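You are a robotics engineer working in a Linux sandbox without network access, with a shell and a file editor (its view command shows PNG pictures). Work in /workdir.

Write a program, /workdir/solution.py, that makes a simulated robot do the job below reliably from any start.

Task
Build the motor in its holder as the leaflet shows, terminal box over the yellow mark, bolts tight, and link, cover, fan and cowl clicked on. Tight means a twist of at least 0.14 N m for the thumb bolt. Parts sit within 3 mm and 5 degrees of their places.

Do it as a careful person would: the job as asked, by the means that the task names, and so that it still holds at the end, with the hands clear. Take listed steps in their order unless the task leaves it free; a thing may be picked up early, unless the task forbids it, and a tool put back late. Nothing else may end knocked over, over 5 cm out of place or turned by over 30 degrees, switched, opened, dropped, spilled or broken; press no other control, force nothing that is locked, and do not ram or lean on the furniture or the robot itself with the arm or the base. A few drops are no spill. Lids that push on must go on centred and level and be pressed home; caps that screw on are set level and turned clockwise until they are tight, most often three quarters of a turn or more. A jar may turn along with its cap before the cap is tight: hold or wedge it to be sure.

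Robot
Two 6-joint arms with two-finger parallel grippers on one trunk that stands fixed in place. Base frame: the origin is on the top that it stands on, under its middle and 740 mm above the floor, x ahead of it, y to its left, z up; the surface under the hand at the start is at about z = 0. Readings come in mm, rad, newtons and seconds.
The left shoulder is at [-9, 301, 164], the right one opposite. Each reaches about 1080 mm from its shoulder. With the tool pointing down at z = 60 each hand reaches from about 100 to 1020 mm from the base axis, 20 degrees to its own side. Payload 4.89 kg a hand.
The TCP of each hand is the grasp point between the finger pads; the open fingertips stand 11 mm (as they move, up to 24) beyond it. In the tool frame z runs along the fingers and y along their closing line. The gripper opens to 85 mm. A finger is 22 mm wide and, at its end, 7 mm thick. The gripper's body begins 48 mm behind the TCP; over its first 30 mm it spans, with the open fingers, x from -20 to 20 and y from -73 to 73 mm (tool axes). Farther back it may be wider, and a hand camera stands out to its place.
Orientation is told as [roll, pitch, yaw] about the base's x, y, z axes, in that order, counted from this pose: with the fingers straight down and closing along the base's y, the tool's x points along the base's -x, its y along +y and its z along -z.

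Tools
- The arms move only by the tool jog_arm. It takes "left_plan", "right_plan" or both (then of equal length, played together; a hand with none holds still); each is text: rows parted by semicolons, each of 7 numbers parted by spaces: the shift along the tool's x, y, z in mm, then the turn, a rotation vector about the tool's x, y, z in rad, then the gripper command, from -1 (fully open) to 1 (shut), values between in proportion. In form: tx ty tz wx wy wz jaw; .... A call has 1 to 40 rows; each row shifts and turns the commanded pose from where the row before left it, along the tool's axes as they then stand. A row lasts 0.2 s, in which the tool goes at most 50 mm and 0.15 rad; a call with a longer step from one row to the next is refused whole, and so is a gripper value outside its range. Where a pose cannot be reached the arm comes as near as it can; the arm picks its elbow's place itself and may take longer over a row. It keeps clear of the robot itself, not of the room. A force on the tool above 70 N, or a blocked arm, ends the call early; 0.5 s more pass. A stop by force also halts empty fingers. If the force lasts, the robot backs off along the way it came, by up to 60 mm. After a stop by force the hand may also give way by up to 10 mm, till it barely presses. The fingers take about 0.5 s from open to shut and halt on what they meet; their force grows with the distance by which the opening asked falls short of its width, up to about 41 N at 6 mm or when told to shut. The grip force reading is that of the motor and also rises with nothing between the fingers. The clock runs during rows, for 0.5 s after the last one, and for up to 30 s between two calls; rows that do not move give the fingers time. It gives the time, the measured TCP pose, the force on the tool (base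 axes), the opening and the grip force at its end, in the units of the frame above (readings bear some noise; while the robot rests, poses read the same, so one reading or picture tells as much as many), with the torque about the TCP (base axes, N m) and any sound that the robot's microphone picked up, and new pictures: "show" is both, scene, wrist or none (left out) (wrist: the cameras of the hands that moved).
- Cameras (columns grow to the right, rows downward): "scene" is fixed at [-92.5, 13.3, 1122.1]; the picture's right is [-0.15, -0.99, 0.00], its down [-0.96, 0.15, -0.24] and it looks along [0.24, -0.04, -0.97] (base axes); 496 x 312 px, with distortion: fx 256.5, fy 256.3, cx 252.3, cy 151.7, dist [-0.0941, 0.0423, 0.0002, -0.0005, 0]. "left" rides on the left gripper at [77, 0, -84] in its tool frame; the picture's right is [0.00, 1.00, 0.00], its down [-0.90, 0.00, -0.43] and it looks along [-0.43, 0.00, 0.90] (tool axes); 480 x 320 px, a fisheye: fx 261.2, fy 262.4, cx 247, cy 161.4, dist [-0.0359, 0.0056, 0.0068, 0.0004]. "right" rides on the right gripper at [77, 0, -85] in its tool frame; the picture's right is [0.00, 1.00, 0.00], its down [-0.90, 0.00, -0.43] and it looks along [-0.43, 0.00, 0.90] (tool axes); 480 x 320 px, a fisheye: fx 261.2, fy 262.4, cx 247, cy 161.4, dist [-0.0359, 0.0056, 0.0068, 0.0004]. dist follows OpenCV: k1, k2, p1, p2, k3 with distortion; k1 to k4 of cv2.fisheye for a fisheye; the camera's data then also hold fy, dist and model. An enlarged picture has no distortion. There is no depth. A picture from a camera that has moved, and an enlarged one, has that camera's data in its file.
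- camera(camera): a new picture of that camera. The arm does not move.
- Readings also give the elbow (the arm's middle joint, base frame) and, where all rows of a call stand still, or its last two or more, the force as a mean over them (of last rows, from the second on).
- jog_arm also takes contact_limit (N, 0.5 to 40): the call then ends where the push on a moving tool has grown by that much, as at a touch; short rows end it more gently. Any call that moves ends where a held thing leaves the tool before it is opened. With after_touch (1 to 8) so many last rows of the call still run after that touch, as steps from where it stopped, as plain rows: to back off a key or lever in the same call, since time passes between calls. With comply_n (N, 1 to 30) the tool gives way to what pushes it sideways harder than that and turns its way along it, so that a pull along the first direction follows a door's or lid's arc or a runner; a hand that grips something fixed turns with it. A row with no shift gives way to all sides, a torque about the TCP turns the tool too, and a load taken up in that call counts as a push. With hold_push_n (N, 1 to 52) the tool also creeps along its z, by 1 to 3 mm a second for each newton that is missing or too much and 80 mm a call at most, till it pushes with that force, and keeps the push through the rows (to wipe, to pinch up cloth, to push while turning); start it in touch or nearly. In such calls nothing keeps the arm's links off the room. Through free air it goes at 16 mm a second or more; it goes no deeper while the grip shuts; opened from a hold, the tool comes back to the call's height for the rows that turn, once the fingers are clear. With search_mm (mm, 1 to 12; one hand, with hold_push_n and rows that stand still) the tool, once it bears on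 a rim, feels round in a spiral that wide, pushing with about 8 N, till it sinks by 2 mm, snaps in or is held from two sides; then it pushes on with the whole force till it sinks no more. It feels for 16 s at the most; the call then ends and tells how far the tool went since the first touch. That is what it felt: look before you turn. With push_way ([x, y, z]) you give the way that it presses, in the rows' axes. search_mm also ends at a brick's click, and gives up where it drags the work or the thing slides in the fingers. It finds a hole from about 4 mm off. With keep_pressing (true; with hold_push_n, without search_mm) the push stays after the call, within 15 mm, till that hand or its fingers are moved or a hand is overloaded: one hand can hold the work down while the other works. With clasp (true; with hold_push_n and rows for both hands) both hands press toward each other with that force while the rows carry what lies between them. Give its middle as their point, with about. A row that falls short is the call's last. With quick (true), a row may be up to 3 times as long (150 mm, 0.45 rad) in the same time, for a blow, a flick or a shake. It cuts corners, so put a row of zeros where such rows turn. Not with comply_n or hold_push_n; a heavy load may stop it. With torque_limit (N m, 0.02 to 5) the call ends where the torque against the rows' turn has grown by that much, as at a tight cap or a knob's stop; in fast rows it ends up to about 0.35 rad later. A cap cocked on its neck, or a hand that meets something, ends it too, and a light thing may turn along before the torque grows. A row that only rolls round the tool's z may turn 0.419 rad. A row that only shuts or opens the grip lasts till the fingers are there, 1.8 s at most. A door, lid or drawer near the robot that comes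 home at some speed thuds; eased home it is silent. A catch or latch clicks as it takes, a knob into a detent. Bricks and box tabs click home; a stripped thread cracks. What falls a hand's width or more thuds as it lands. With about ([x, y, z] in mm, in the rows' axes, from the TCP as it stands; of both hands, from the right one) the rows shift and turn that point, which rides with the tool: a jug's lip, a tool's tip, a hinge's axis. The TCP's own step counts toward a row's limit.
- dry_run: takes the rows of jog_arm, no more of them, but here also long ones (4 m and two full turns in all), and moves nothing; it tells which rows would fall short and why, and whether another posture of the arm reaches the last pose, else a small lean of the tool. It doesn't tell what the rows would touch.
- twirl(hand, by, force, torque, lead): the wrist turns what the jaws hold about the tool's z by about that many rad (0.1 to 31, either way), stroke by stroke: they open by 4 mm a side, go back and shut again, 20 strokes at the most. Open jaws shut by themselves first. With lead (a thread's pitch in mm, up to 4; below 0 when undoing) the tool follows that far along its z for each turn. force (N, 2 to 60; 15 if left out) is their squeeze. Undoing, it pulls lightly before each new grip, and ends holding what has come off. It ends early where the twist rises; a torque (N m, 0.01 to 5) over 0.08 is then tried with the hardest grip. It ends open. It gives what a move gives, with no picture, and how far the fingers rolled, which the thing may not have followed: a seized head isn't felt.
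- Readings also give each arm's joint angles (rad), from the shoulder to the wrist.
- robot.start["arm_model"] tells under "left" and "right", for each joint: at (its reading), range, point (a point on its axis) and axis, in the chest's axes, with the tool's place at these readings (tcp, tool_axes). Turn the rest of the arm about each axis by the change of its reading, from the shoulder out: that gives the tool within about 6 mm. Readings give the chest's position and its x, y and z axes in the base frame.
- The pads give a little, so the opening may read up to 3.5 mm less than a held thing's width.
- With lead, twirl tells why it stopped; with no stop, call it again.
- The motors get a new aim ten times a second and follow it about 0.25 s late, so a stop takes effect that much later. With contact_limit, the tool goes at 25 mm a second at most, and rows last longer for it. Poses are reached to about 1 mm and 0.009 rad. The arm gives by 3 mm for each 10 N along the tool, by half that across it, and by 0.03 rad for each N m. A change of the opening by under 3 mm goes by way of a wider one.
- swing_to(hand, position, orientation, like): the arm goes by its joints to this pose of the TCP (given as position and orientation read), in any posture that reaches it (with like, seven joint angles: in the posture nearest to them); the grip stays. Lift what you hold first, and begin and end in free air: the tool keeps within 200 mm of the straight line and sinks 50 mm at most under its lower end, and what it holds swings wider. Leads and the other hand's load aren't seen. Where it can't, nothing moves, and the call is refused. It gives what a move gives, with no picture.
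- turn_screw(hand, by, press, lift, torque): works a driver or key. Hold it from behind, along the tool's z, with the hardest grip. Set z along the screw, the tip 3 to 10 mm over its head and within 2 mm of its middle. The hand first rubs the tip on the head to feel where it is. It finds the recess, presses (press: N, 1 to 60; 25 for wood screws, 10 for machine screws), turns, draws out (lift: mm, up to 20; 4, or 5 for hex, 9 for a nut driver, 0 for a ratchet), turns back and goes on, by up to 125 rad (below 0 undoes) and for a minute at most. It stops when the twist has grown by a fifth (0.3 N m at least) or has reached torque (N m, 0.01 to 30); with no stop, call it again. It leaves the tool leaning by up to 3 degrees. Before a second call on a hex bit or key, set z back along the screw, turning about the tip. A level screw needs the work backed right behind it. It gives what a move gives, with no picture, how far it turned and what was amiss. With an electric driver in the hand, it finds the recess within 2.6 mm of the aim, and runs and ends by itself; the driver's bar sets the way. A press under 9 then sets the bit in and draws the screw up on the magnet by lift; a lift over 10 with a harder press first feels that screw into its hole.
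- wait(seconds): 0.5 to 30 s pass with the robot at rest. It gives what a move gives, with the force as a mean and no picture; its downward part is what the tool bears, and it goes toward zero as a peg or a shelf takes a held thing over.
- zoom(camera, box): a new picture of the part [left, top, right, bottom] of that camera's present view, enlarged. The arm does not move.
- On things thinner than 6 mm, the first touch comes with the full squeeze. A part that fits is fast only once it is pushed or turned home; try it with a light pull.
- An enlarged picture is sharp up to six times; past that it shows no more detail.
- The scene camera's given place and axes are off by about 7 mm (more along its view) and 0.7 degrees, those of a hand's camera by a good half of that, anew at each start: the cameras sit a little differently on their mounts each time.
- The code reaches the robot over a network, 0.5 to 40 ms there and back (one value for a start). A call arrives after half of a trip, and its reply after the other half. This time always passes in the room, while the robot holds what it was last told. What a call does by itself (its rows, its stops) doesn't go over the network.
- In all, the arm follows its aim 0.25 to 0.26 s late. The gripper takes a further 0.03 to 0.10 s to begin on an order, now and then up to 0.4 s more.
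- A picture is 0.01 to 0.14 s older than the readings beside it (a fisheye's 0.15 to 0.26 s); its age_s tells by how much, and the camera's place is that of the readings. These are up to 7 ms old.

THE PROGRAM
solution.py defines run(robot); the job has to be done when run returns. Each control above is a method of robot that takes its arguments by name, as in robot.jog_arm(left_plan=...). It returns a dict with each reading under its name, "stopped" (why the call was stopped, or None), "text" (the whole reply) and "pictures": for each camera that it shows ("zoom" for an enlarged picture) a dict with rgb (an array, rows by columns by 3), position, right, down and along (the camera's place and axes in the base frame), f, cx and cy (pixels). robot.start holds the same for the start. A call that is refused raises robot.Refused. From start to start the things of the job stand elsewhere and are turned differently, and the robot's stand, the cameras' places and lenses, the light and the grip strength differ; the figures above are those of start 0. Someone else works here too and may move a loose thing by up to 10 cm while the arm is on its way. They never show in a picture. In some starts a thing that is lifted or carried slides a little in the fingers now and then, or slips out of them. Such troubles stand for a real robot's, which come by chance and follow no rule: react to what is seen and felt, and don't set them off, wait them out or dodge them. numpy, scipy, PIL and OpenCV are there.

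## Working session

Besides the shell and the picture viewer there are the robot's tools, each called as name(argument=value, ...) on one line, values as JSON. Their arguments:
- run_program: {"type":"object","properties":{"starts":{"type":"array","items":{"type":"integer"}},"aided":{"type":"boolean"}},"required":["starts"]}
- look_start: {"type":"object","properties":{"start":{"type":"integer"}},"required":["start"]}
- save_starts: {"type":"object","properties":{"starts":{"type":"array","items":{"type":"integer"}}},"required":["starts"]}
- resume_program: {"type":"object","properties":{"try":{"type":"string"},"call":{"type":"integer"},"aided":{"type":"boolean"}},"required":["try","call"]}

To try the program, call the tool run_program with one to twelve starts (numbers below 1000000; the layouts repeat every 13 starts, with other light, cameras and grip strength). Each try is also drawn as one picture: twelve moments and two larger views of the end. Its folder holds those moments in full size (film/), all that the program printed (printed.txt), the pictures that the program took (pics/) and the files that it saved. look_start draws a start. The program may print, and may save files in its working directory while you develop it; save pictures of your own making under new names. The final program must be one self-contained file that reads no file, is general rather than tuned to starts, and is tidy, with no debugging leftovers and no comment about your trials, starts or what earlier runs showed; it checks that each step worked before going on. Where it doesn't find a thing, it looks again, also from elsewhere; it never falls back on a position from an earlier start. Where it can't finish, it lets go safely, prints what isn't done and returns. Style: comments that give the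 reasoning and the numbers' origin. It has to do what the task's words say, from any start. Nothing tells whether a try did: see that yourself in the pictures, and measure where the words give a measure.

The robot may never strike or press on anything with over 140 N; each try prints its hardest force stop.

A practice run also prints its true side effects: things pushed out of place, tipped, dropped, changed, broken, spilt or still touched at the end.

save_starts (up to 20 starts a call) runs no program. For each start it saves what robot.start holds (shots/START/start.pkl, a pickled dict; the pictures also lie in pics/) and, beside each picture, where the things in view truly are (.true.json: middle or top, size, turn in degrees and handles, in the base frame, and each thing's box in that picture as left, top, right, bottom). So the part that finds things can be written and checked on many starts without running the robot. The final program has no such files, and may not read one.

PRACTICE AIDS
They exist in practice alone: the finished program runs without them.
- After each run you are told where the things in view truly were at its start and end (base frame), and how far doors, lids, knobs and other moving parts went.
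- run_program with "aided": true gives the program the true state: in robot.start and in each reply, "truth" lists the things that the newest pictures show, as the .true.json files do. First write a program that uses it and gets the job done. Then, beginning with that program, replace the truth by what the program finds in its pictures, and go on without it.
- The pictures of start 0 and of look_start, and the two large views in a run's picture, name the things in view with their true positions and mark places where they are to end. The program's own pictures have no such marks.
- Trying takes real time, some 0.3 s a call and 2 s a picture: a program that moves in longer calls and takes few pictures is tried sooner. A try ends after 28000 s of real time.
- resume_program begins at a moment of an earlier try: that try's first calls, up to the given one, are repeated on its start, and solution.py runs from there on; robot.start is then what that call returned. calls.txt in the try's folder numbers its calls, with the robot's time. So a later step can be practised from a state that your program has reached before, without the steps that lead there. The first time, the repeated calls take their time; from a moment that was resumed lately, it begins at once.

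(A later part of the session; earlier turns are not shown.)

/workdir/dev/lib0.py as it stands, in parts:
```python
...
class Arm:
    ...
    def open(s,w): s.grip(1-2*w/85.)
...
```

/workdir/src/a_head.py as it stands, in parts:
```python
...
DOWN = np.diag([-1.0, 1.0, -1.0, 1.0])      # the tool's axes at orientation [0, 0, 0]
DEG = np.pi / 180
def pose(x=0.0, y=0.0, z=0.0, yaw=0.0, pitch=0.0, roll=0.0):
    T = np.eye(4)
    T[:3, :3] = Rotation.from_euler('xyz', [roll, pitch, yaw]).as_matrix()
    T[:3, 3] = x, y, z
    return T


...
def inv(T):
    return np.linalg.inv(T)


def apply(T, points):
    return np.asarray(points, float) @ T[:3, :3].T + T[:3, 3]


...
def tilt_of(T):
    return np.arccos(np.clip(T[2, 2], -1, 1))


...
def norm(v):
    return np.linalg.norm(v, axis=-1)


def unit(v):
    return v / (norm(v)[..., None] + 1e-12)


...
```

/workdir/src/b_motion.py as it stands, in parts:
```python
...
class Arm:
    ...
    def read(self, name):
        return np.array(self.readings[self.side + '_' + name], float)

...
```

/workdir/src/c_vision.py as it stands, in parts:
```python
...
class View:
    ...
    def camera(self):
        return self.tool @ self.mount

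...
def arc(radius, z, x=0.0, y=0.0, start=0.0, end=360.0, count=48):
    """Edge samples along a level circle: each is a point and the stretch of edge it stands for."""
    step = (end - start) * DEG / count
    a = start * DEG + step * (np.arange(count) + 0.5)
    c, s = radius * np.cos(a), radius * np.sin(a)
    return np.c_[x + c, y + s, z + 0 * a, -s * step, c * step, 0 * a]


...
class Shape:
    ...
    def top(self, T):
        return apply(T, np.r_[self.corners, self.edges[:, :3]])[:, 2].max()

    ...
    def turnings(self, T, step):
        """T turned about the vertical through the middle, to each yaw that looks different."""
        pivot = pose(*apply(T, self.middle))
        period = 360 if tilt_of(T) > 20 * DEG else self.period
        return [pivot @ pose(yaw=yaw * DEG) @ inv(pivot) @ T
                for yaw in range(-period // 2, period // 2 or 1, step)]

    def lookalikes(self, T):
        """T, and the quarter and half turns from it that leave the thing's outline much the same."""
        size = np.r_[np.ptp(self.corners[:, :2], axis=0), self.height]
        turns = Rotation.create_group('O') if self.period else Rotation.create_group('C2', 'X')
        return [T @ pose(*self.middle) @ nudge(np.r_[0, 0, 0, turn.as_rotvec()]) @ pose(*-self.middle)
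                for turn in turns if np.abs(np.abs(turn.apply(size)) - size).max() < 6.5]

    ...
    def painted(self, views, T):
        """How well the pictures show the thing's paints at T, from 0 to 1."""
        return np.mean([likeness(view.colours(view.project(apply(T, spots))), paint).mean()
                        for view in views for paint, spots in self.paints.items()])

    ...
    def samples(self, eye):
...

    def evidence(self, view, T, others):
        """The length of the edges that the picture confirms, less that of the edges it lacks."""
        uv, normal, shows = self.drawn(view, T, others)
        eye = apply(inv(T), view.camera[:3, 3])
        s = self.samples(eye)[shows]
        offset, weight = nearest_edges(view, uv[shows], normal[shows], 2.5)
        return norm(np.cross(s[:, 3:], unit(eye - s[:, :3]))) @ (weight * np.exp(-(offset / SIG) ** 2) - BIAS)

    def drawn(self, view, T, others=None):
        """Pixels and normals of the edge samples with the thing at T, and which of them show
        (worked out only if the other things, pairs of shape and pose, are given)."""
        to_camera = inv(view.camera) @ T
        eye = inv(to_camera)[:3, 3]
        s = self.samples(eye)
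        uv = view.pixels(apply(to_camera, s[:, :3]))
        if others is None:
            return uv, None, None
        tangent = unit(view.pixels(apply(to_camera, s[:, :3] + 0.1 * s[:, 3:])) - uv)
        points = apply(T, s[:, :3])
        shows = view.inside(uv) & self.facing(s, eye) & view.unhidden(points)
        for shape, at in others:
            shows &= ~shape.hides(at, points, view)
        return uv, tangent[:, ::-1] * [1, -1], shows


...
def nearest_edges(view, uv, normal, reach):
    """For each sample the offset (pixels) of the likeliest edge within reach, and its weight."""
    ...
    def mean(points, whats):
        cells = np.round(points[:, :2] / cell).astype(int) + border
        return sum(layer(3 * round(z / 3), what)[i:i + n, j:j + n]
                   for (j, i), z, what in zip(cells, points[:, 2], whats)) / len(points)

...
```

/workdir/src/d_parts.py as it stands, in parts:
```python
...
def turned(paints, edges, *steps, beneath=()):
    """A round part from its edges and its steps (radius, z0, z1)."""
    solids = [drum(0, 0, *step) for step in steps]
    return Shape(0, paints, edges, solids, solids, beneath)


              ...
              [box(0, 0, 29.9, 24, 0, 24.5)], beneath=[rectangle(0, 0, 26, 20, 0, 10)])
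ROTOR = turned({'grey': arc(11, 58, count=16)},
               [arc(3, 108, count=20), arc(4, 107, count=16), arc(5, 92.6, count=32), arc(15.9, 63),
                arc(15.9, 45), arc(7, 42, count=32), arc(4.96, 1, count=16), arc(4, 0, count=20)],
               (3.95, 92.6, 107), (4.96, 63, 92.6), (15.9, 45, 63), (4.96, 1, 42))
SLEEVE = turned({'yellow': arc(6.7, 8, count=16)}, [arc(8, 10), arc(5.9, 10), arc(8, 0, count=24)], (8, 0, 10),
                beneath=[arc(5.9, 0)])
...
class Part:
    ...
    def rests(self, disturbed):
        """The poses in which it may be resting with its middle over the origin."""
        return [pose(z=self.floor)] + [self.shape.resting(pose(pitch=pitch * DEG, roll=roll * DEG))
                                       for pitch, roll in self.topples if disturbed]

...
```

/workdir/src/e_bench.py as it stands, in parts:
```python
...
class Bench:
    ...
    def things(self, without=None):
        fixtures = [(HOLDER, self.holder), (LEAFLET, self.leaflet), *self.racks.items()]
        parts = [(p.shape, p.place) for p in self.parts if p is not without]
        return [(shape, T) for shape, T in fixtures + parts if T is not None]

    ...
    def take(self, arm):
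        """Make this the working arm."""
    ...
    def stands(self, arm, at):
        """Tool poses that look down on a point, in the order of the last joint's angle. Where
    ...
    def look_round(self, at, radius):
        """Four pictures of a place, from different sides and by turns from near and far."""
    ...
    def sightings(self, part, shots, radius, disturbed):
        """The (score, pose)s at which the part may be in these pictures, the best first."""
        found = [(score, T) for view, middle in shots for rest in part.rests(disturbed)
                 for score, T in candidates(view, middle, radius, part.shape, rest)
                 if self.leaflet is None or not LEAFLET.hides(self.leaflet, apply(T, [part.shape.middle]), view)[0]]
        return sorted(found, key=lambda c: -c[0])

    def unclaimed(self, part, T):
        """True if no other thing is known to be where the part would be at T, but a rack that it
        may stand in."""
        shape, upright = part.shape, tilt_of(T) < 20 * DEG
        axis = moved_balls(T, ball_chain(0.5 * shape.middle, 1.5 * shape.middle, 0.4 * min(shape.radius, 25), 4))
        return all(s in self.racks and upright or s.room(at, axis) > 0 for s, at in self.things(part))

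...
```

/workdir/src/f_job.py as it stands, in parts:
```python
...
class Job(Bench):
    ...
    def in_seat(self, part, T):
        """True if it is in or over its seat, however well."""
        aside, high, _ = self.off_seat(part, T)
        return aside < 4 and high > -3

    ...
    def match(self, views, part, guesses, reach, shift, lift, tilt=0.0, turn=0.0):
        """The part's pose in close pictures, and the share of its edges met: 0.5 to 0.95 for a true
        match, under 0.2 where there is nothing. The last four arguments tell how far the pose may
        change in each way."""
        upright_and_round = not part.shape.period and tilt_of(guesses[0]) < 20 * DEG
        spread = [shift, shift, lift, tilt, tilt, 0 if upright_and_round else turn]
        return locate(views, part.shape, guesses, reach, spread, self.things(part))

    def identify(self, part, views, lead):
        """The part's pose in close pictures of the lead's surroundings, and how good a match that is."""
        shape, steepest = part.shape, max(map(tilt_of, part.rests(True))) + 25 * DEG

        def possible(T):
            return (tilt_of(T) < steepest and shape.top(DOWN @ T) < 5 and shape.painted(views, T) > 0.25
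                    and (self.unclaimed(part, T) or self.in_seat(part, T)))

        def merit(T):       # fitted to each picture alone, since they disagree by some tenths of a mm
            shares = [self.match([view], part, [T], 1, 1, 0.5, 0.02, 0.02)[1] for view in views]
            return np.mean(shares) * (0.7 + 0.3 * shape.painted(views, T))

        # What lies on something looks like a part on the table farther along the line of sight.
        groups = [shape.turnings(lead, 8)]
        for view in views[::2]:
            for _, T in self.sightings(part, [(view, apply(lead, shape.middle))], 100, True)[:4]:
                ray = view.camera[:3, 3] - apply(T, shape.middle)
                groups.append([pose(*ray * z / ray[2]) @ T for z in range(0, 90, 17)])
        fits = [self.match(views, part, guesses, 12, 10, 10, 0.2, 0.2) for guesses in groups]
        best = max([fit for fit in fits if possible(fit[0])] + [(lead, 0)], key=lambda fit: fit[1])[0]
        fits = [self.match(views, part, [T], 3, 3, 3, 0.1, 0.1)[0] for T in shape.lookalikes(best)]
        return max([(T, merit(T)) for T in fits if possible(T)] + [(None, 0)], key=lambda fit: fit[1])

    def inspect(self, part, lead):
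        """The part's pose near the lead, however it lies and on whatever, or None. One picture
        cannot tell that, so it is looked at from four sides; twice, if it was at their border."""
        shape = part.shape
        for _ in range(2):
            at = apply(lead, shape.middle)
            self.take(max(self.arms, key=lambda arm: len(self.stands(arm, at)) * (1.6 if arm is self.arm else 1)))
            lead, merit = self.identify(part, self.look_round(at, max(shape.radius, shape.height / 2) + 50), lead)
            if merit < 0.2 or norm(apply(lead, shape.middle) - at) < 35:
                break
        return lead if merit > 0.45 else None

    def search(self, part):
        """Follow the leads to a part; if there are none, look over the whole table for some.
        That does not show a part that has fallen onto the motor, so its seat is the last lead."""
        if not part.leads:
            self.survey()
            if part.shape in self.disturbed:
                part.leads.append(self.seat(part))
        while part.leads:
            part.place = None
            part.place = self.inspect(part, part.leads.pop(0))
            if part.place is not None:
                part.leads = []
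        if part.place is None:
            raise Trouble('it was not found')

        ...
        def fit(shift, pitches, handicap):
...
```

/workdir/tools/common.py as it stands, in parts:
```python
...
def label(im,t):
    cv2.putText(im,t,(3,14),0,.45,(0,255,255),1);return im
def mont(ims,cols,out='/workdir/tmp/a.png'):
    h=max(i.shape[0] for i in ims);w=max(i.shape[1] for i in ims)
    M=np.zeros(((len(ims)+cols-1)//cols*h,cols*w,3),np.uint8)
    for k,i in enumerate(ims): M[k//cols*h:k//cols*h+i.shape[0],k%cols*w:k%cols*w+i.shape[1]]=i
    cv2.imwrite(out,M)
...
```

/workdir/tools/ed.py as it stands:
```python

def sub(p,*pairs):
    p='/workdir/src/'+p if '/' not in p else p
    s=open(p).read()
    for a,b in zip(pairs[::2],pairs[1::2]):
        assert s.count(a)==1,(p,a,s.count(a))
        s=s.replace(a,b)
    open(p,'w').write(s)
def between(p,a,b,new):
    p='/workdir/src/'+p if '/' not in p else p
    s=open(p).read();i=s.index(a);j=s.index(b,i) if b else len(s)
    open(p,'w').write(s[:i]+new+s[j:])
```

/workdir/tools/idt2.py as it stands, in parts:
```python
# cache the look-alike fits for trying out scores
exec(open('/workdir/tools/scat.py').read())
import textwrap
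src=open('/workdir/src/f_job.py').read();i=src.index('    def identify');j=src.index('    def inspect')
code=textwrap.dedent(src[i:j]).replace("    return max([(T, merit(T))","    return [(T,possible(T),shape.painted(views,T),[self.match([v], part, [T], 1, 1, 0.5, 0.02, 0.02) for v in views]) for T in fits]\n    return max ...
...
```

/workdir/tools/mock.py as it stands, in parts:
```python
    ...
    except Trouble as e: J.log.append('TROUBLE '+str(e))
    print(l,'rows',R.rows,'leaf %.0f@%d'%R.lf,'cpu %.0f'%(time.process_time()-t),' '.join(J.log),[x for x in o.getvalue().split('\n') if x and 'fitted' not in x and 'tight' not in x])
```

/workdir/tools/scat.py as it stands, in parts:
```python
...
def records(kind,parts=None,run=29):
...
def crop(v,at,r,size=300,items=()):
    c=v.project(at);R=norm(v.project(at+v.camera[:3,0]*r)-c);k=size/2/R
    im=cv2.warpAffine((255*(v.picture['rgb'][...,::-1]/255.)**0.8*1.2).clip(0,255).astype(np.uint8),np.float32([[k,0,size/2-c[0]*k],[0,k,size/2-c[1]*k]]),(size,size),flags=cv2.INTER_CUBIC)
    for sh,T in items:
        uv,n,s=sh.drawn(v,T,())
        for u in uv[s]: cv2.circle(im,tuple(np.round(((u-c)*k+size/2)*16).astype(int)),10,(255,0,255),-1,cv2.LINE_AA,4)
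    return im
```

View /workdir/tmp/a.png

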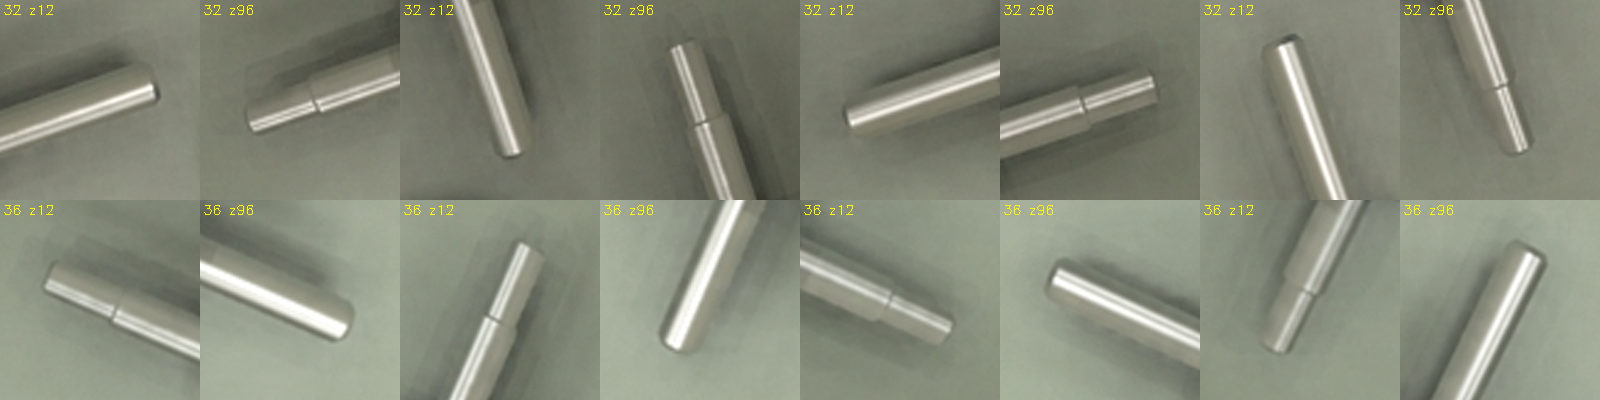

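```bash
cd /workdir && export OMP_NUM_THREADS=1 OPENBLAS_NUM_THREADS=1 && cat > tmp/t.py <<'E'
exec(open('/workdir/tools/ed.py').read())
between('c_vision.py','    def evidence(','    def drawn(','''    def evidence(self, view, T, others):
        """The length (mm) of the edges that the picture confirms, less what chance would give."""
        uv, normal, shows = self.drawn(view, T, others)
        eye = apply(inv(T), view.camera[:3, 3])
        s = self.samples(eye)[shows]
        offset, weight = nearest_edges(view, uv[shows], normal[shows], 2.5)
        return norm(np.cross(s[:, 3:], unit(eye - s[:, :3]))) @ (weight * np.exp(-(offset / 1.8) ** 2) - 0.35)

''')
sub('d_parts.py','''ROTOR = turned({'grey': arc(11, 58, count=16)},
               [arc(3, 108, count=20), arc(4, 107, count=16), arc(5, 92.6, count=32), arc(15.9, 63),
                arc(15.9, 45), arc(7, 42, count=32), arc(4.96, 1, count=16), arc(4, 0, count=20)],''','''# Little but the step near its top tells the rotor's ends apart, so that edge counts eight times.
ROTOR = turned({'grey': arc(11, 58, count=16)},
               [arc(3, 108, count=20), arc(4, 107, count=16), arc(5, 92.6, count=32) * [1, 1, 1, 8, 8, 8],
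                arc(15.9, 63), arc(15.9, 45), arc(7, 42, count=32), arc(4.96, 1, count=16), arc(4, 0, count=20)],''')
between('f_job.py','    def identify(','    def search(','''    def identify(self, part, views, lead):
        """The part's pose in close pictures of the lead's surroundings, and the share of its edges met."""
        shape, steepest = part.shape, max(map(tilt_of, part.rests(True))) + 25 * DEG

        def possible(T):
            return (tilt_of(T) < steepest and shape.top(DOWN @ T) < 5 and shape.painted(views, T) > 0.25
                    and (self.unclaimed(part, T) or self.in_seat(part, T)))

        def weigh(T):       # fitted to each picture alone, since they disagree by some tenths of a mm
            fits = [self.match([view], part, [T], 1, 1, 0.5, 0.02, 0.02) for view in views]
            evidence = sum(shape.evidence(view, fit[0], self.things(part)) for view, fit in zip(views, fits))
            return evidence * shape.painted(views, T), np.mean([share for _, share in fits]), T

        # What lies on something looks like a part on the table farther along the line of sight.
        groups = [shape.turnings(lead, 8)]
        for view in views[::2]:
            for _, T in self.sightings(part, [(view, apply(lead, shape.middle))], 100, True)[:4]:
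                ray = view.camera[:3, 3] - apply(T, shape.middle)
                groups.append([pose(*ray * z / ray[2]) @ T for z in range(0, 90, 17)])
        fits = [self.match(views, part, guesses, 12, 10, 10, 0.2, 0.2) for guesses in groups]
        best = max([fit for fit in fits if possible(fit[0])] + [(None, 0)], key=lambda fit: fit[1])[0]
        if best is None:
            return None, 0
        fits = [self.match(views, part, [T], 3, 3, 3, 0.1, 0.1)[0] for T in shape.lookalikes(best)]
        _, share, T = max((weigh(T) for T in fits + [best] if tilt_of(T) < steepest), key=lambda w: w[0])
        return T, share

    def inspect(self, part, lead):
        """The part's pose near the lead, however it lies and on whatever, or None. One picture
        cannot tell that, so it is looked at from four sides; twice, if it was at their border."""
        shape = part.shape
        for _ in range(2):
            at = apply(lead, shape.middle)
            self.take(max(self.arms, key=lambda arm: len(self.stands(arm, at)) * (1.6 if arm is self.arm else 1)))
            lead, share = self.identify(part, self.look_round(at, max(shape.radius, shape.height / 2) + 50), lead)
            if share < 0.2 or norm(apply(lead, shape.middle) - at) < 35:
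                break
        return lead if share > 0.42 else None

''')
E
python tmp/t.py
cat > tools/idt.py <<'E'
exec(open('/workdir/tools/scat.py').read())
src=open('/workdir/src/f_job.py').read();i=src.index('    def identify');j=src.index('    def inspect')
import textwrap
code=textwrap.dedent(src[i:j]).replace("    _, share, T = max((weigh","    self.dbg=sorted([weigh(T) for T in fits+[best] if tilt_of(T)<steepest],key=lambda x:-x[0]);return self.dbg[0][2],self.dbg[0][1]\n    _, share, T = max((weigh")
exec(code);Job.identify=identify
parts=[int(a) for a in sys.argv[1].split(',')];ims=[]
for J,d,vs in records('inspect',parts):
    p=J.parts[d['part']];t=d['truth'];t0=time.process_time()
    T,m=J.identify(p,vs,pose(*d['lead'][:2]))
    o='%d %-11s true %s'%(d['start'],p.name,t and (t['tilt'],int(t['centre'][2])))
    if T is not None:
        same=lambda A:norm(A[:3,2]-T[:3,2])<.5 and (not p.shape.period or abs(A[:3,0]@T[:3,0])>.8 and (p.shape.period==180 or A[:3,0]@T[:3,0]>0))
        mid=apply(T,p.shape.middle+[0,-12.5*(p.name=='stator'),0])
        o+=' share %.2f ev %.0f next %.0f tilt %.0f z%s err %s'%(m,J.dbg[0][0]/4,max([a for a,_,A in J.dbg if not same(A)]+[-99])/4,tilt_of(T)/DEG,T[:2,2].round(1),t and (mid-t['centre']).round(1))
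        if m>.2: ims.append(label(crop(vs[0],mid,1.25*max(p.shape.radius,p.shape.height/2),250,[(p.shape,T)]),'%d %.2f'%(d['start'],m)))
    print(o,'cpu %.0f'%(time.process_time()-t0),flush=True)
mont(ims,6,'/workdir/tmp/%s.png'%(sys.argv[2] if len(sys.argv)>2 else 'a'))
E
(timeout 550 python tools/idt.py 5 a > tmp/i1.txt 2>&1 &  timeout 550 python tools/idt.py 6 b > tmp/i2.txt 2>&1; wait); cat tmp/i1.txt tmp/i2.txt
```

```text
27 rotor       true (90, 16) share 0.66 ev 150 next 95 tilt 90 z[ 0.1 -1. ] err [ 0.4 -0.3 -0.9] cpu 11
28 rotor       true (90, 16) share 0.58 ev 110 next 58 tilt 90 z[-0.7 -0.7] err [ 0.5  0.4 -0.7] cpu 11
31 rotor       true (90, 16) share 0.63 ev 134 next 93 tilt 90 z[-0.1  1. ] err [ 0.6 -0.2 -2.3] cpu 11
32 rotor       true (90, 16) share 0.58 ev 113 next 85 tilt 90 z[0.2 1. ] err [ 0.  -0.  -2.6] cpu 12
33 rotor       true (90, 16) share 0.60 ev 117 next 80 tilt 89 z[0.6 0.8] err [-0.5  0.5 -2.9] cpu 11
34 rotor       true (90, 16) share 0.49 ev 84 next 75 tilt 90 z[0.7 0.7] err [ 0.1 -0.6 -1.1] cpu 11
36 rotor       true (90, 16) share 0.45 ev 75 next 63 tilt 90 z[0.4 0.9] err [-2.2  0.7 -5.1] cpu 11
37 rotor       true (90, 16) share 0.58 ev 121 next 66 tilt 90 z[0.5 0.8] err [-0.7 -0.2 -2.2] cpu 12
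27 sleeve      true (0, 5) share 0.88 ev 58 next -25 tilt 0 z[-0.  0.] err [-0.  -0.7 -1. ] cpu 6
28 sleeve      true (0, 5) share 0.89 ev 60 next -25 tilt 1 z[0. 0.] err [-0.2  0.4 -0.1] cpu 5
31 sleeve      true (90, 7) share 0.48 ev 12 next 12 tilt 87 z[-0.6  0.8] err [-1.1  0.4 -0.7] cpu 6
32 sleeve      true (0, 5) share 0.75 ev 45 next -25 tilt 1 z[-0. -0.] err [ 0.1 -0.2 -0.7] cpu 6
33 sleeve      true (90, 7) share 0.43 ev 10 next 5 tilt 96 z[-0.6  0.8] err [ 0.5 -1.8 -2.6] cpu 6
36 sleeve      true (90, 7) share 0.73 ev 38 next 34 tilt 92 z[-0.8  0.5] err [0.1 0.1 0. ] cpu 5
37 sleeve      true (90, 7) share 0.33 ev 2 next -25 tilt 1 z[-0. -0.] err [-0.7  0.  -1.4] cpu 6
```

```bash
cd /workdir && export OMP_NUM_THREADS=1 OPENBLAS_NUM_THREADS=1 && cat > tmp/t.py <<'E'
exec(open('/workdir/tools/scat.py').read())
ims=[]
for J,d,vs in records('inspect',[6]):
    if d['truth']['tilt']<45: continue
    p=J.parts[6];T,m=J.identify(p,vs,pose(*d['lead'][:2]));print(d['truth'])
    for it in ([],[(SLEEVE,T)]):
      for v in vs:
        ims.append(label(crop(v,np.array(d['truth']['centre'],float),15,200,it),'%d'%(d['start'])))
mont(ims,8)
E
timeout 300 python tmp/t.py
```

```text
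{'name': 'spacer sleeve', 'centre': [94.0, 291.0, 7.0], 'size': [16.0, 16.0, 10.0], 'yaw': 34.0, 'tilt': 90, 'foot_top_z': [-3.0, 18.0]}
{'name': 'spacer sleeve', 'centre': [311.0, -97.0, 7.0], 'size': [16.0, 16.0, 10.0], 'yaw': 126.0, 'tilt': 90, 'foot_top_z': [-3.0, 18.0]}
{'name': 'spacer sleeve', 'centre': [213.0, -226.0, 7.0], 'size': [16.0, 16.0, 10.0], 'yaw': 58.0, 'tilt': 90, 'foot_top_z': [-3.0, 18.0]}
{'name': 'spacer sleeve', 'centre': [246.0, -362.0, 7.0], 'size': [16.0, 16.0, 10.0], 'yaw': -109.0, 'tilt': 90, 'foot_top_z': [-3.0, 18.0]}
```

View /workdir/tmp/a.png

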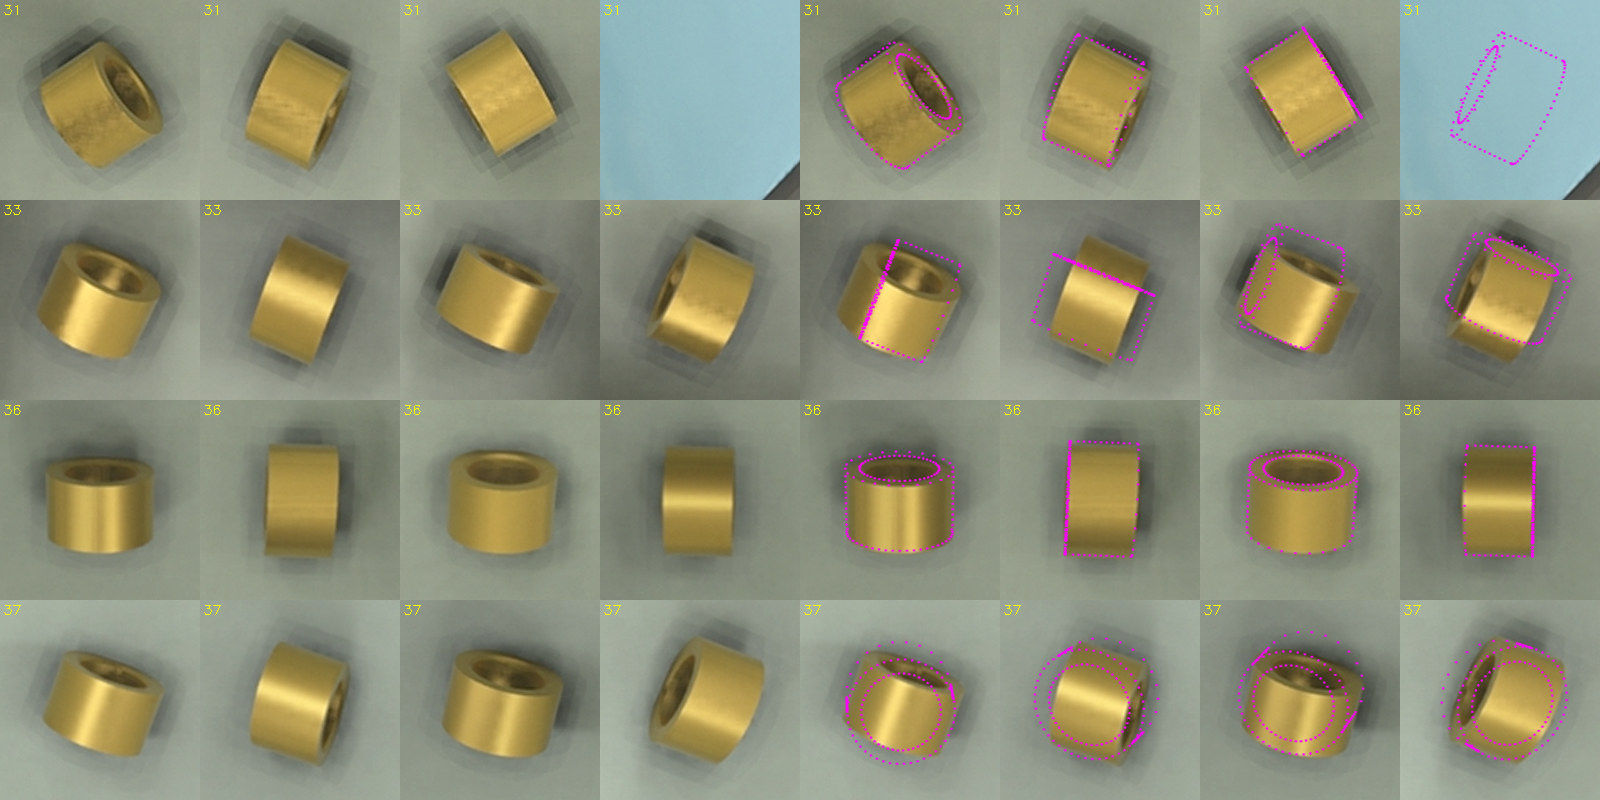

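```bash
cd /workdir && cat runs/02[1-9]_start*/out.txt | grep -o -E "(stopped|out of reach|blocked|note|heard)[^|]*" | sed -E 's/[0-9]+(\.[0-9]+)?/N/g' | sort | uniq -c | sort -rn | head -40; grep -h "out of reach" runs/027_start23/out.txt runs/029_start34/out.txt | cut -c1-400 | head
```

```text
    162 stopped in row N (right hand): the force on the tool changed by as much as was asked; the commanded pose now lies on the row's line, as far along as 
     68 stopped in row N (left hand): the force on the tool changed by as much as was asked; the commanded pose now lies on the row's line, as far along as t
     68 heard: snap 
     67 stopped in row N (right hand): the force on the tool changed by as much as was asked; the commanded pose now lies on the row's line, as far along as t
     51 stopped: the twist at the wrist rose to the torque asked for
     28 stopped in row N (left hand): the force on the tool changed by as much as was asked; the commanded pose now lies on the row's line, as far along as th
     18 heard: thud
     12 heard: snap
     10 stopped: the jaws are shut, and hold nothing
     10 stopped in row N (right hand): it sank and bears again, or is held from two sides; the commanded pose is now the measured one
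      9 out of reach, approached as far as the arm can: row N (row N: the arm would meet the other arm; short by N mm and N rad)
      8 stopped in row N (left hand): it sank and bears again, or is held from two sides; the commanded pose is now the measured one
      7 stopped in row N (right hand): the held thing left the tool; the commanded pose is now the measured one
      7 stopped in row N (left hand): the held thing left the tool; the commanded pose is now the measured one
      6 heard: thud 
      4 stopped in row N (right hand): the arm was blocked (hand on something outside); the commanded pose is now the measured one
      2 stopped in row N (right hand): the arm was blocked; the commanded pose is now the measured one
      2 stopped in row N (left hand): the arm was blocked; the commanded pose is now the measured one
      2 stopped in row N (left hand): the arm was blocked (upper arm on something outside); the commanded pose is now the measured one
      2 stopped in row N (left hand): the arm was blocked (hand on something outside); the commanded pose is now the measured one
      2 stopped in row N (left hand): the arm was blocked (forearm on something outside); the commanded pose is now the measured one
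      2 out of reach
      2 heard: pop 
      1 stopped in row N (right hand): the force on the tool passed its limit at N N (the readings are from after the stop); the commanded pose is now the measured one
      1 stopped in row N (right hand): the force on the tool passed its limit at N N (the readings are from after the stop); the commanded pose is now the me
      1 out of reach. Not done: drive shield, first bearing, stator, link, cover, rotor, sleeve, second bearing, rear shield, first bolt, second bolt, fan, cowl, tightening the bolts.
      1 heard: thud, thud 
      1 heard: thud, thud
   #369 599s jog_a l [91.2, -285.8, 67.0] [0.002, -0.002, -2.096] F [0.4, 0.4, 0.5] T [0.0, -0.03, 0.0] w 68.5 0.1  left hand out of reach, approached as far as the arm can: row 1 (row 1: the arm would meet the other arm; short by 3.0 mm and 0.0 rad)
cowl: out of reach
   #114 223s jog_a r [36.5, 268.6, 52.4] [0.0, -0.004, -1.034] F [0.9, -0.4, -0.2] T [0.02, 0.03, -0.03] w 27.9 0.0  right hand out of reach, approached as far as the arm can: row 21 (row 21: the arm would meet the other arm; short by 1.0 mm and 0.087 rad)
   #115 224s jog_a r [36.5, 268.6, 52.5] [0.002, -0.004, -1.031] F [-0.3, -0.6, -0.3] T [-0.04, 0.02, 0.0] w 27.9 0.1  right hand out of reach, approached as far as the arm can: row 1 (row 1: the arm would meet the other arm; short by 0.0 mm and 0.122 rad)
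   #116 225s jog_a r [36.5, 268.6, 52.5] [0.002, -0.004, -1.031] F [-0.3, 0.4, 0.0] T [-0.01, -0.03, 0.0] w 27.9 0.1  right hand out of reach, approached as far as the arm can: row 1 (row 1: the arm would meet the other arm; short by 1.0 mm and 0.122 rad)
   #117 226s jog_a r [36.5, 268.6, 52.5] [0.002, -0.004, -1.031] F [0.6, -0.7, -0.4] T [0.03, 0.03, -0.05] w 27.9 0.1  right hand out of reach, approached as far as the arm can: row 1 (row 1: the arm would meet the other arm; short by 1.0 mm and 0.122 rad)
   #118 226s jog_a r [36.5, 268.6, 52.4] [0.002, -0.004, -1.031] F [-0.2, -0.4, 1.0] T [0.03, -0.03, 0.0] w 27.9 0.1  right hand out of reach, approached as far as the arm can: row 1 (row 1: the arm would meet the other arm; short by 1.0 mm and 0.122 rad)
   #122 231s jog_a r [36.0, 267.6, 62.7] [0.002, -0.004, -1.031] F [-0.4, 0.6, -0.3] T [-0.01, -0.03, 0.03] w 16.0 39.7  right hand out of reach, approached as far as the arm can: row 4 (row 4: the arm would meet the other arm; short by 10.0 mm and 0.0 rad)
skip link out of reach
   #124 232s jog_a r [36.0, 267.6, 62.6] [0.002, -0.004, -1.031] F [-0.9, -0.5, -0.2] T [-0.01, 0.0, 0.0] w 49.5 0.1  right hand out of reach, approached as far as the arm can: row 1 (row 1: the arm would meet the other arm; short by 15.0 mm and 0.0 rad)
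```

```bash
cd /workdir && cat tools/mock.py; cat tools/refit.py tmp/det.py
```

```text
exec(open('/workdir/tools/common.py').read())
HOLD={s:max(out['holder'],key=lambda c:c[0])[1] for s,out,th,_ in pickle.load(open('/workdir/tmp/det.pkl','rb'))}
TH={s:th for s,out,th,_ in pickle.load(open('/workdir/tmp/det.pkl','rb'))}
HOLD[1]=pose(198.25,20.1,0,-1.569);TH[1]=truth0(1)+[dict(name='fan cowl',centre=[183,-325,12],foot_top_z=[0,25],yaw=0)]
class Fake:
    Refused=ValueError
    def __init__(s,l):
        s.start=pickle.load(open(f'/workdir/shots/{l}/start.pkl','rb'));s.rows=0;s.lf=(999,0)
        s.T={a:Arm(s,a,s.start).measured() for a in('left','right')};s.w={'left':85,'right':85};s.wd={}
    def rep(s):
        r=dict(stopped=None,text='',heard='snap')
        for a,T in s.T.items():
            r[a+'_position']=T[:3,3];r[a+'_orientation']=Rotation.from_matrix((T@DOWN)[:3,:3]).as_euler('xyz');r[a+'_grip_width']=s.w[a]
        return r
    def jog_arm(s,**k):
        a='left' if 'left_plan' in k else 'right'
        for row in k[a+'_plan'].split(';'):
            v=np.array(row.split(),float);assert norm(v[:3])<=50 and (norm(v[3:6])<=.15 or norm(v[3:5])<1e-4 and abs(v[5])<.419),v
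            s.T[a]=s.T[a]@nudge(v[:6]);s.w[a]=max((1-v[6])*42.5,s.wd.get(a,0));s.rows+=1
            if s.J.leaflet is not None:
                A=Arm(s,a,s.start);P=A.posture(s.T[a]);s.lf=min(s.lf,(LEAFLET.room(s.J.leaflet,A.outer_balls(s.T[a],hand_balls(s.w[a]))),round(s.T[a][2,3])))
            assert s.T[a][2,2]>0 or abs(Arm(s,a,s.start).posture(s.T[a])['twist'])<172*DEG
        return s.rep()
    def twirl(s,**k):return dict(s.rep(),stopped='the twist at the wrist rose to the torque asked for',**{'fingers rolled':0.1})
    def dry_run(s,**k):
        assert len(list(k.values())[0].split(';'))<=40
        return dict(text='ok')
class MJ(Job):
    def survey(s):
        th=list(TH[s.l]);s.holder=s.W@HOLD[s.l]
        for p in s.parts:
            t=[t for t in th if KIND.get(t['name']) is p.shape][0];th=[u for u in th if u['name']!=t['name'] or norm(np.subtract(u['centre'],t['centre']))>5];p.place=s.W@tpose(t)
            if not p.shape.period:p.place=pose(*p.place[:3,3])
        s.leaflet=([tpose(t)@pose(0,-94,4,roll=55*DEG) for t in truth0(s.l) if t['name']=='leaflet']+[s.holder@pose(-106,178,4,3*DEG,roll=55*DEG)])[0]
        s.infer_racks();assert len(s.racks)==2
        for arm in s.arms:
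            s.take(arm)
            for n in (0,1):s.travel(s.station(arm,n))
            s.log.append(str(len(s.look_round(apply(s.holder,[0,-4,25]),90)))+'/%d'%len(s.stands(arm,apply(s.holder,[0,-4,25]))))
    def look(s,*a):return None
    def sight_loose(s,p):pass
    def sight_slid(s,p,h,b):return h
    def sight_fitted(s,p):return True
    def attempt(s,p):
        if s.holder is None:s.survey()
        if REST and not p.tried:
            r=p.rests(True);k=min(REST,len(r)-1) if REST>0 else -1
            xy=p.place[:2,3] if not p.floor else s.free_spots(p)[0][:2,3] if p.drop else s.racks[BLOCK][:2,3]+[-70,0]
            p.place=pose(*xy,0,np.random.rand()*7)@r[k]
        return Job.attempt(s,p)
    def hand_over(s,p,w):
        s.robot.wd[s.other(s.arm).side]=p.grips.widths.get((w.turn+90)%360,w.width);return Job.hand_over(s,p,w)
    def choose(s,part):
        w=Job.choose(s,part);g=w.grip;s.robot.wd[s.arm.side]=w.width
        s.log.append('%s%s%s%s:%.0f/%.0f'%(part.name.split()[-1][:3],s.arm.side[0].upper(),'' if s.in_seat(part,w.target) else '*','^%.0f'%(tilt_of(g@DOWN)/DEG) if tilt_of(g@DOWN)>.01 else '',s.awkwardness(s.arm,part,part.place@g,w.width),s.awkwardness(s.arm,part,raised(w.target,w.drop+5)@g,w.width)));return w
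REST=int(os.environ.get('REST',0))
if __name__=='__main__':
  for l in map(int,sys.argv[1:]) if sys.argv[1:] else range(13):
    t=time.process_time();R=Fake(l);J=R.J=MJ(R);J.l=l;J.log=[];J.W=np.eye(4)
    import io,contextlib
    o=io.StringIO()
    try:
        with contextlib.redirect_stdout(o):J.build()
    except Trouble as e: J.log.append('TROUBLE '+str(e))
    print(l,'rows',R.rows,'leaf %.0f@%d'%R.lf,'cpu %.0f'%(time.process_time()-t),' '.join(J.log),[x for x in o.getvalue().split('\n') if x and 'fitted' not in x and 'tight' not in x])
exec(open('/workdir/tools/common.py').read())
from multiprocessing import Pool
run=int(sys.argv[1]);only=sys.argv[2].split(',') if sys.argv[2:] else None
def one(s):
    L=load(run,s);out=[];ref=None
    for f in fits(run,s):
        if not f['part'] or only and f['shape'] not in only:continue
        v=fview(L,f);sh=globals()[f['shape']]
        T,q=locate(v,sh,f['guesses'],f['reach'],f['spread'],[(globals()[a],P) for a,P in f['others']])
        t=ftruth(L,f)
        if not t:continue
        e=apply(T,[0,-12.5*(sh is STATOR),t['size'][2]/2])-t['centre']
        e[:2]=apply(pose(yaw=-yaw_of(v.tool)),e)[:2]
        out.append((f['shape'],f['why'],'%d:%2d(%.1f,%.1f,%.1f|%.0f/%d)'%(s,q*100,*e,tilt_of(T)/DEG,t['tilt'])))
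    return out
if __name__=='__main__':
    rows=collections.defaultdict(list)
    with Pool(2) as p:
        for out in p.map(one,starts(run)):
            for a,b,c in out:rows[a,b].append(c)
    for k in sorted(rows):print(k[0][:6],k[1][6:10],' '.join(rows[k]))
exec(open('/workdir/tools/common.py').read())
from multiprocessing import Pool
MID=[(x,y*s) for s in (-1,1) for y in (70,-270) for x in (70,310)]
def one(s):
    L=load(21,s);V=[vw(r) for r in L.values() if r['name']=='zoom']
    th={(t['name'],tuple(t['centre'])):t for r in L.values() for t in r.get('truth',[])}
    th.update({(t['name'],tuple(t['centre'])):t for t in truth0(s)})
    out={k:[] for k in KIND};t=time.process_time()
    for i,(v,m) in enumerate(zip(V,MID)):
        for k,sh in KIND.items(): out[k]+=[(a,T,i) for a,T in candidates(v,m,230,sh,pose(z=FLOOR.get(k,0)))]
    return s,out,list(th.values()),time.process_time()-t
if __name__=='__main__':
    cv2.setNumThreads(1)
    with Pool(2) as p:R=p.map(one,starts(21))
    pickle.dump(R,open('/workdir/tmp/det.pkl','wb'));print('cpu',R[0][3])
    for k in KIND:
        row=[]
        for s,out,th,_ in R:
            tr=[tpose(t) for t in th if t['name']==k] or [max(out[k],key=lambda c:c[0])[1]]
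            hit=lambda T,P:norm((T-P)[:2,3])<16 and (not KIND[k].period or abs(wrap(yaw_of(T)-yaw_of(P),KIND[k].period*DEG))<.3)
            good=min(max([a for a,T,i in out[k] if hit(T,P)]+[0]) for P in tr);bad=max([a for a,T,i in out[k] if not any(hit(T,P) for P in tr)]+[0])
            row.append('%2d/%2d%s'%(good*100,bad*100,'!' if bad>good*.8 else ' '))
        print('%-14s'%k,' '.join(row))
```

```bash
cd /workdir && grep -E "blocked|passed its limit|heard: pop" runs/02[1-9]_start*/out.txt | cut -c1-260; grep -v -E 'FIT|CAL' runs/027_start23/out.txt | grep -B14 -A8 "^cowl: out" | cut -c1-220
```

```text
runs/023_start0/out.txt:   #187 251s jog_a r [154.3, -28.2, 101.1] [0.019, 0.038, 3.135] F [-1.32, -0.82, 8.16] T [-0.04, 0.03, -0.02] w 30.0 40.3 {'hold_push_n': 20, 'search_mm': 4, 'push_way': [-0.03589362569424211, 0.008470210508541453, 0.9993197201939242]}
runs/023_start0/out.txt:   #278 416s jog_a r [211.8, -47.5, 111.9] [-0.042, 0.808, -0.656] F [0.3, -0.9, 3.4] T [-0.05, 0.07, 0.0] w 25.2 0.1  stops so far: 1, the hardest at 96 N | stopped in row 4 (right hand): the force on the tool passed its limit at 96 N 
runs/023_start0/out.txt:rotor: stopped in row 4 (right hand): the force on the tool passed its limit at 96 N (the readings are from after the stop); the commanded pose is now the measured one
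runs/025_start11/out.txt:   #80 180s jog_a l [202.5, 229.2, 609.9] [-0.009, -0.005, -0.473] F [-0.4, -0.4, 0.7] T [0.0, -0.02, -0.01] w 43.3 0.1  the left upper arm leant on something, up to 45 N | hardest press of base, trunk or arm so far: 36 N | stops so fa
runs/025_start11/out.txt:TROUBLE cover stopped in row 13 (left hand): the arm was blocked (upper arm on something outside); the commanded pose is now the measured one
runs/025_start23/out.txt:   #438 703s jog_a r [411.5, -197.4, 108.0] [-0.005, 0.78, 0.136] F [-0.2, 0.6, -0.2] T [-0.01, -0.01, 0.01] w 68.3 0.1  the right wrist leant on something, up to 75 N | hardest press of base, trunk or arm so far: 67 N | stops so far: 
runs/025_start23/out.txt:cowl: stopped in row 22 (right hand): the arm was blocked (hand on something outside); the commanded pose is now the measured one
runs/025_start23/out.txt:   #444 720s jog_a l [390.7, -165.3, 138.2] [0.009, 0.726, -0.141] F [1.0, -0.5, 0.6] T [0.01, -0.03, 0.01] w 67.8 0.0  the left forearm leant on something, up to 81 N | hardest press of base, trunk or arm so far: 67 N | stops so far: 
runs/025_start23/out.txt:cowl: stopped in row 18 (left hand): the arm was blocked (forearm on something outside); the commanded pose is now the measured one
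runs/025_start23/out.txt:   #447 721s jog_a l [397.5, -178.6, 131.1] [0.005, 0.745, -0.096] F [-0.3, 1.1, 0.4] T [0.01, 0.0, -0.01] w 67.8 0.1  the left forearm leant on something, up to 145 N | hardest press of base, trunk or arm so far: 104 N | stops so far:
runs/025_start23/out.txt:cowl: stopped in row 3 (left hand): the arm was blocked; the commanded pose is now the measured one
runs/025_start23/out.txt:   #450 729s jog_a l [417.2, -194.4, 135.5] [-0.016, -0.617, -2.944] F [-11.2, 3.0, 16.4] T [0.18, -2.54, 0.5] w 67.8 0.0  the left forearm leant on something, up to 55 N | hardest press of base, trunk or arm so far: 104 N | stops so f
runs/025_start23/out.txt:cowl: stopped in row 35 (left hand): the arm was blocked (hand on something outside); the commanded pose is now the measured one
runs/025_start23/out.txt:   #457 747s jog_a r [419.4, -196.2, 120.2] [-0.005, 0.77, 0.122] F [-0.1, -0.4, 0.7] T [-0.01, 0.01, -0.01] w 68.3 0.1  the right wrist leant on something, up to 32 N | hardest press of base, trunk or arm so far: 104 N | stops so far:
runs/025_start23/out.txt:cowl: stopped in row 18 (right hand): the arm was blocked; the commanded pose is now the measured one
runs/025_start23/out.txt:   #460 748s jog_a r [421.8, -196.3, 115.0] [0.003, 0.784, 0.094] F [-0.1, 0.0, 0.3] T [0.01, -0.02, 0.01] w 68.3 0.1  the right wrist leant on something, up to 56 N | hardest press of base, trunk or arm so far: 104 N | stops so far: 6
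runs/025_start23/out.txt:cowl: stopped in row 3 (right hand): the arm was blocked (hand on something outside); the commanded pose is now the measured one
runs/027_start35/out.txt:   #351 706s jog_a l [105.7, -32.3, 107.8] [0.026, 0.866, 0.042] F [-2.09, -0.09, 8.87] T [-0.01, -0.01, 0.0] w 30.1 44.9 {'hold_push_n': 20, 'search_mm': 4, 'push_way': [-0.7071067815942307, 1.967697402585622e-11, 0.7071067807788641]}
   #361 593s jog_a l [198.7, -30.3, 140.9] [0.005, -0.002, -3.124] F [0.18, 0.16, 0.04] T [0.02, 0.01, 0.02] w 24.9 0.2  
   #362 594s jog_a l [198.8, -29.7, 171.1] [0.005, -0.002, -3.124] F [0.4, 0.2, 0.2] T [0.01, -0.01, -0.01] w 24.9 0.0  
   #363 595s jog_a l [198.8, -29.7, 170.9] [0.005, -0.002, -3.126] F [0.15, 0.31, 0.11] T [-0.02, 0.02, 0.0] w 85.3 0.0  
   #364 zoom {'camera': 'left', 'box': [200, 130, 302, 233]}
fan: fitted
   #365 dry_run every row is in reach
   #366 dry_run every row is in reach
  CHOOSE cowl left 240  lean 0 drop 0.0 cost 55 7 cpu 0.4
   #367 599s jog_a l [91.8, -285.8, 72.4] [0.002, -0.002, -2.096] F [-0.4, -0.2, 0.4] T [0.01, -0.02, -0.01] w 68.5 0.1  
   #368 zoom {'camera': 'left', 'box': [180, 108, 318, 246]}
   #369 599s jog_a l [91.2, -285.8, 67.0] [0.002, -0.002, -2.096] F [0.4, 0.4, 0.5] T [0.0, -0.03, 0.0] w 68.5 0.1  left hand out of reach, approached as far as the arm can: row 1 (row 1: the arm would meet the other arm
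   #370 601s jog_a l [91.2, -285.8, 67.0] [0.002, -0.002, -2.096] F [-0.06, 0.07, 0.31] T [0.0, 0.04, 0.02] w 66.6 0.0  
   #371 602s jog_a l [91.1, -285.5, 96.9] [0.002, -0.002, -2.096] F [-0.1, 0.2, 0.3] T [0.01, -0.01, -0.02] w 66.6 0.0  
   #372 603s jog_a l [91.1, -285.5, 96.8] [0.002, -0.002, -2.096] F [-0.02, 0.13, -0.34] T [0.03, 0.0, 0.0] w 85.2 0.0  
cowl: out of reach
   #373 606s jog_a l [119.0, -240.0, 130.4] [0.005, -0.004, 2.616] F [-0.9, -0.5, 0.1] T [-0.01, 0.03, 0.0] w 85.2 0.0  
   #374 zoom {'camera': 'left', 'box': [227, 60, 395, 228]}
   #375 611s jog_a l [23.6, -294.8, 210.0] [-0.005, 0.0, -2.093] F [0.6, -0.7, -0.5] T [0.0, 0.0, -0.01] w 85.2 0.0  
   #376 zoom {'camera': 'left', 'box': [232, 18, 365, 151]}
   #377 614s jog_a l [118.5, -239.0, 130.4] [-0.002, 0.0, -0.52] F [0.5, -0.1, -0.1] T [0.04, -0.01, 0.0] w 85.2 0.2  
   #378 zoom {'camera': 'left', 'box': [102, 58, 271, 227]}
   #379 617s jog_a l [63.6, -224.5, 185.2] [-0.002, -0.002, 1.045] F [-0.6, 1.0, 0.0] T [-0.01, 0.03, -0.01] w 85.2 0.0  
   #380 zoom {'camera': 'left', 'box': [124, 14, 269, 159]}
```

```bash
cd /workdir && grep -E "not where" runs/02[1-9]_start*/out.txt | cut -c1-200; ls runs/027_start15 runs/025_start13; cat runs/025_start13/printed.txt | tail -30 | cut -c1-300
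```

```text
runs/023_start0/out.txt:rotor: it is not where it was seen
runs/023_start0/out.txt:rotor: it is not where it was seen
runs/023_start2/out.txt:drive shield: it is not where it was seen
runs/023_start2/out.txt:drive shield: it is not where it was seen
runs/023_start2/out.txt:drive shield: it is not where it was seen
runs/023_start2/out.txt:drive shield: it is not where it was seen
runs/023_start2/out.txt:drive shield: it is not where it was seen
runs/023_start2/out.txt:drive shield: it is not where it was seen
runs/025_start13/out.txt:stator: it is not where it was seen
runs/025_start16/out.txt:stator: it is not where it was seen
runs/025_start19/out.txt:second bearing: it is not where it was seen
runs/025_start22/out.txt:cowl: it is not where it was seen
runs/027_start15/out.txt:stator: it is not where it was seen
runs/027_start26/out.txt:link: it is not where it was seen
runs/027_start30/out.txt:second bolt: it is not where it was seen
runs/027_start30/out.txt:second bolt: it is not where it was seen
runs/027_start30/out.txt:second bolt: it is not where it was seen
runs/029_start36/out.txt:skip rear shield it is not where it was seen
runs/025_start13:
calls.txt
film
film.png
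fits.pkl
log.pkl
out.txt
pics
printed.txt
solution.py

runs/027_start15:
calls.txt
film
film.png
fits.pkl
log.pkl
out.txt
pics
printed.txt
solution.py
second bolt: fitted
bolts: tight
fan: fitted
cowl: fitted
The motor is built.
real time 1811 cpu 83
```

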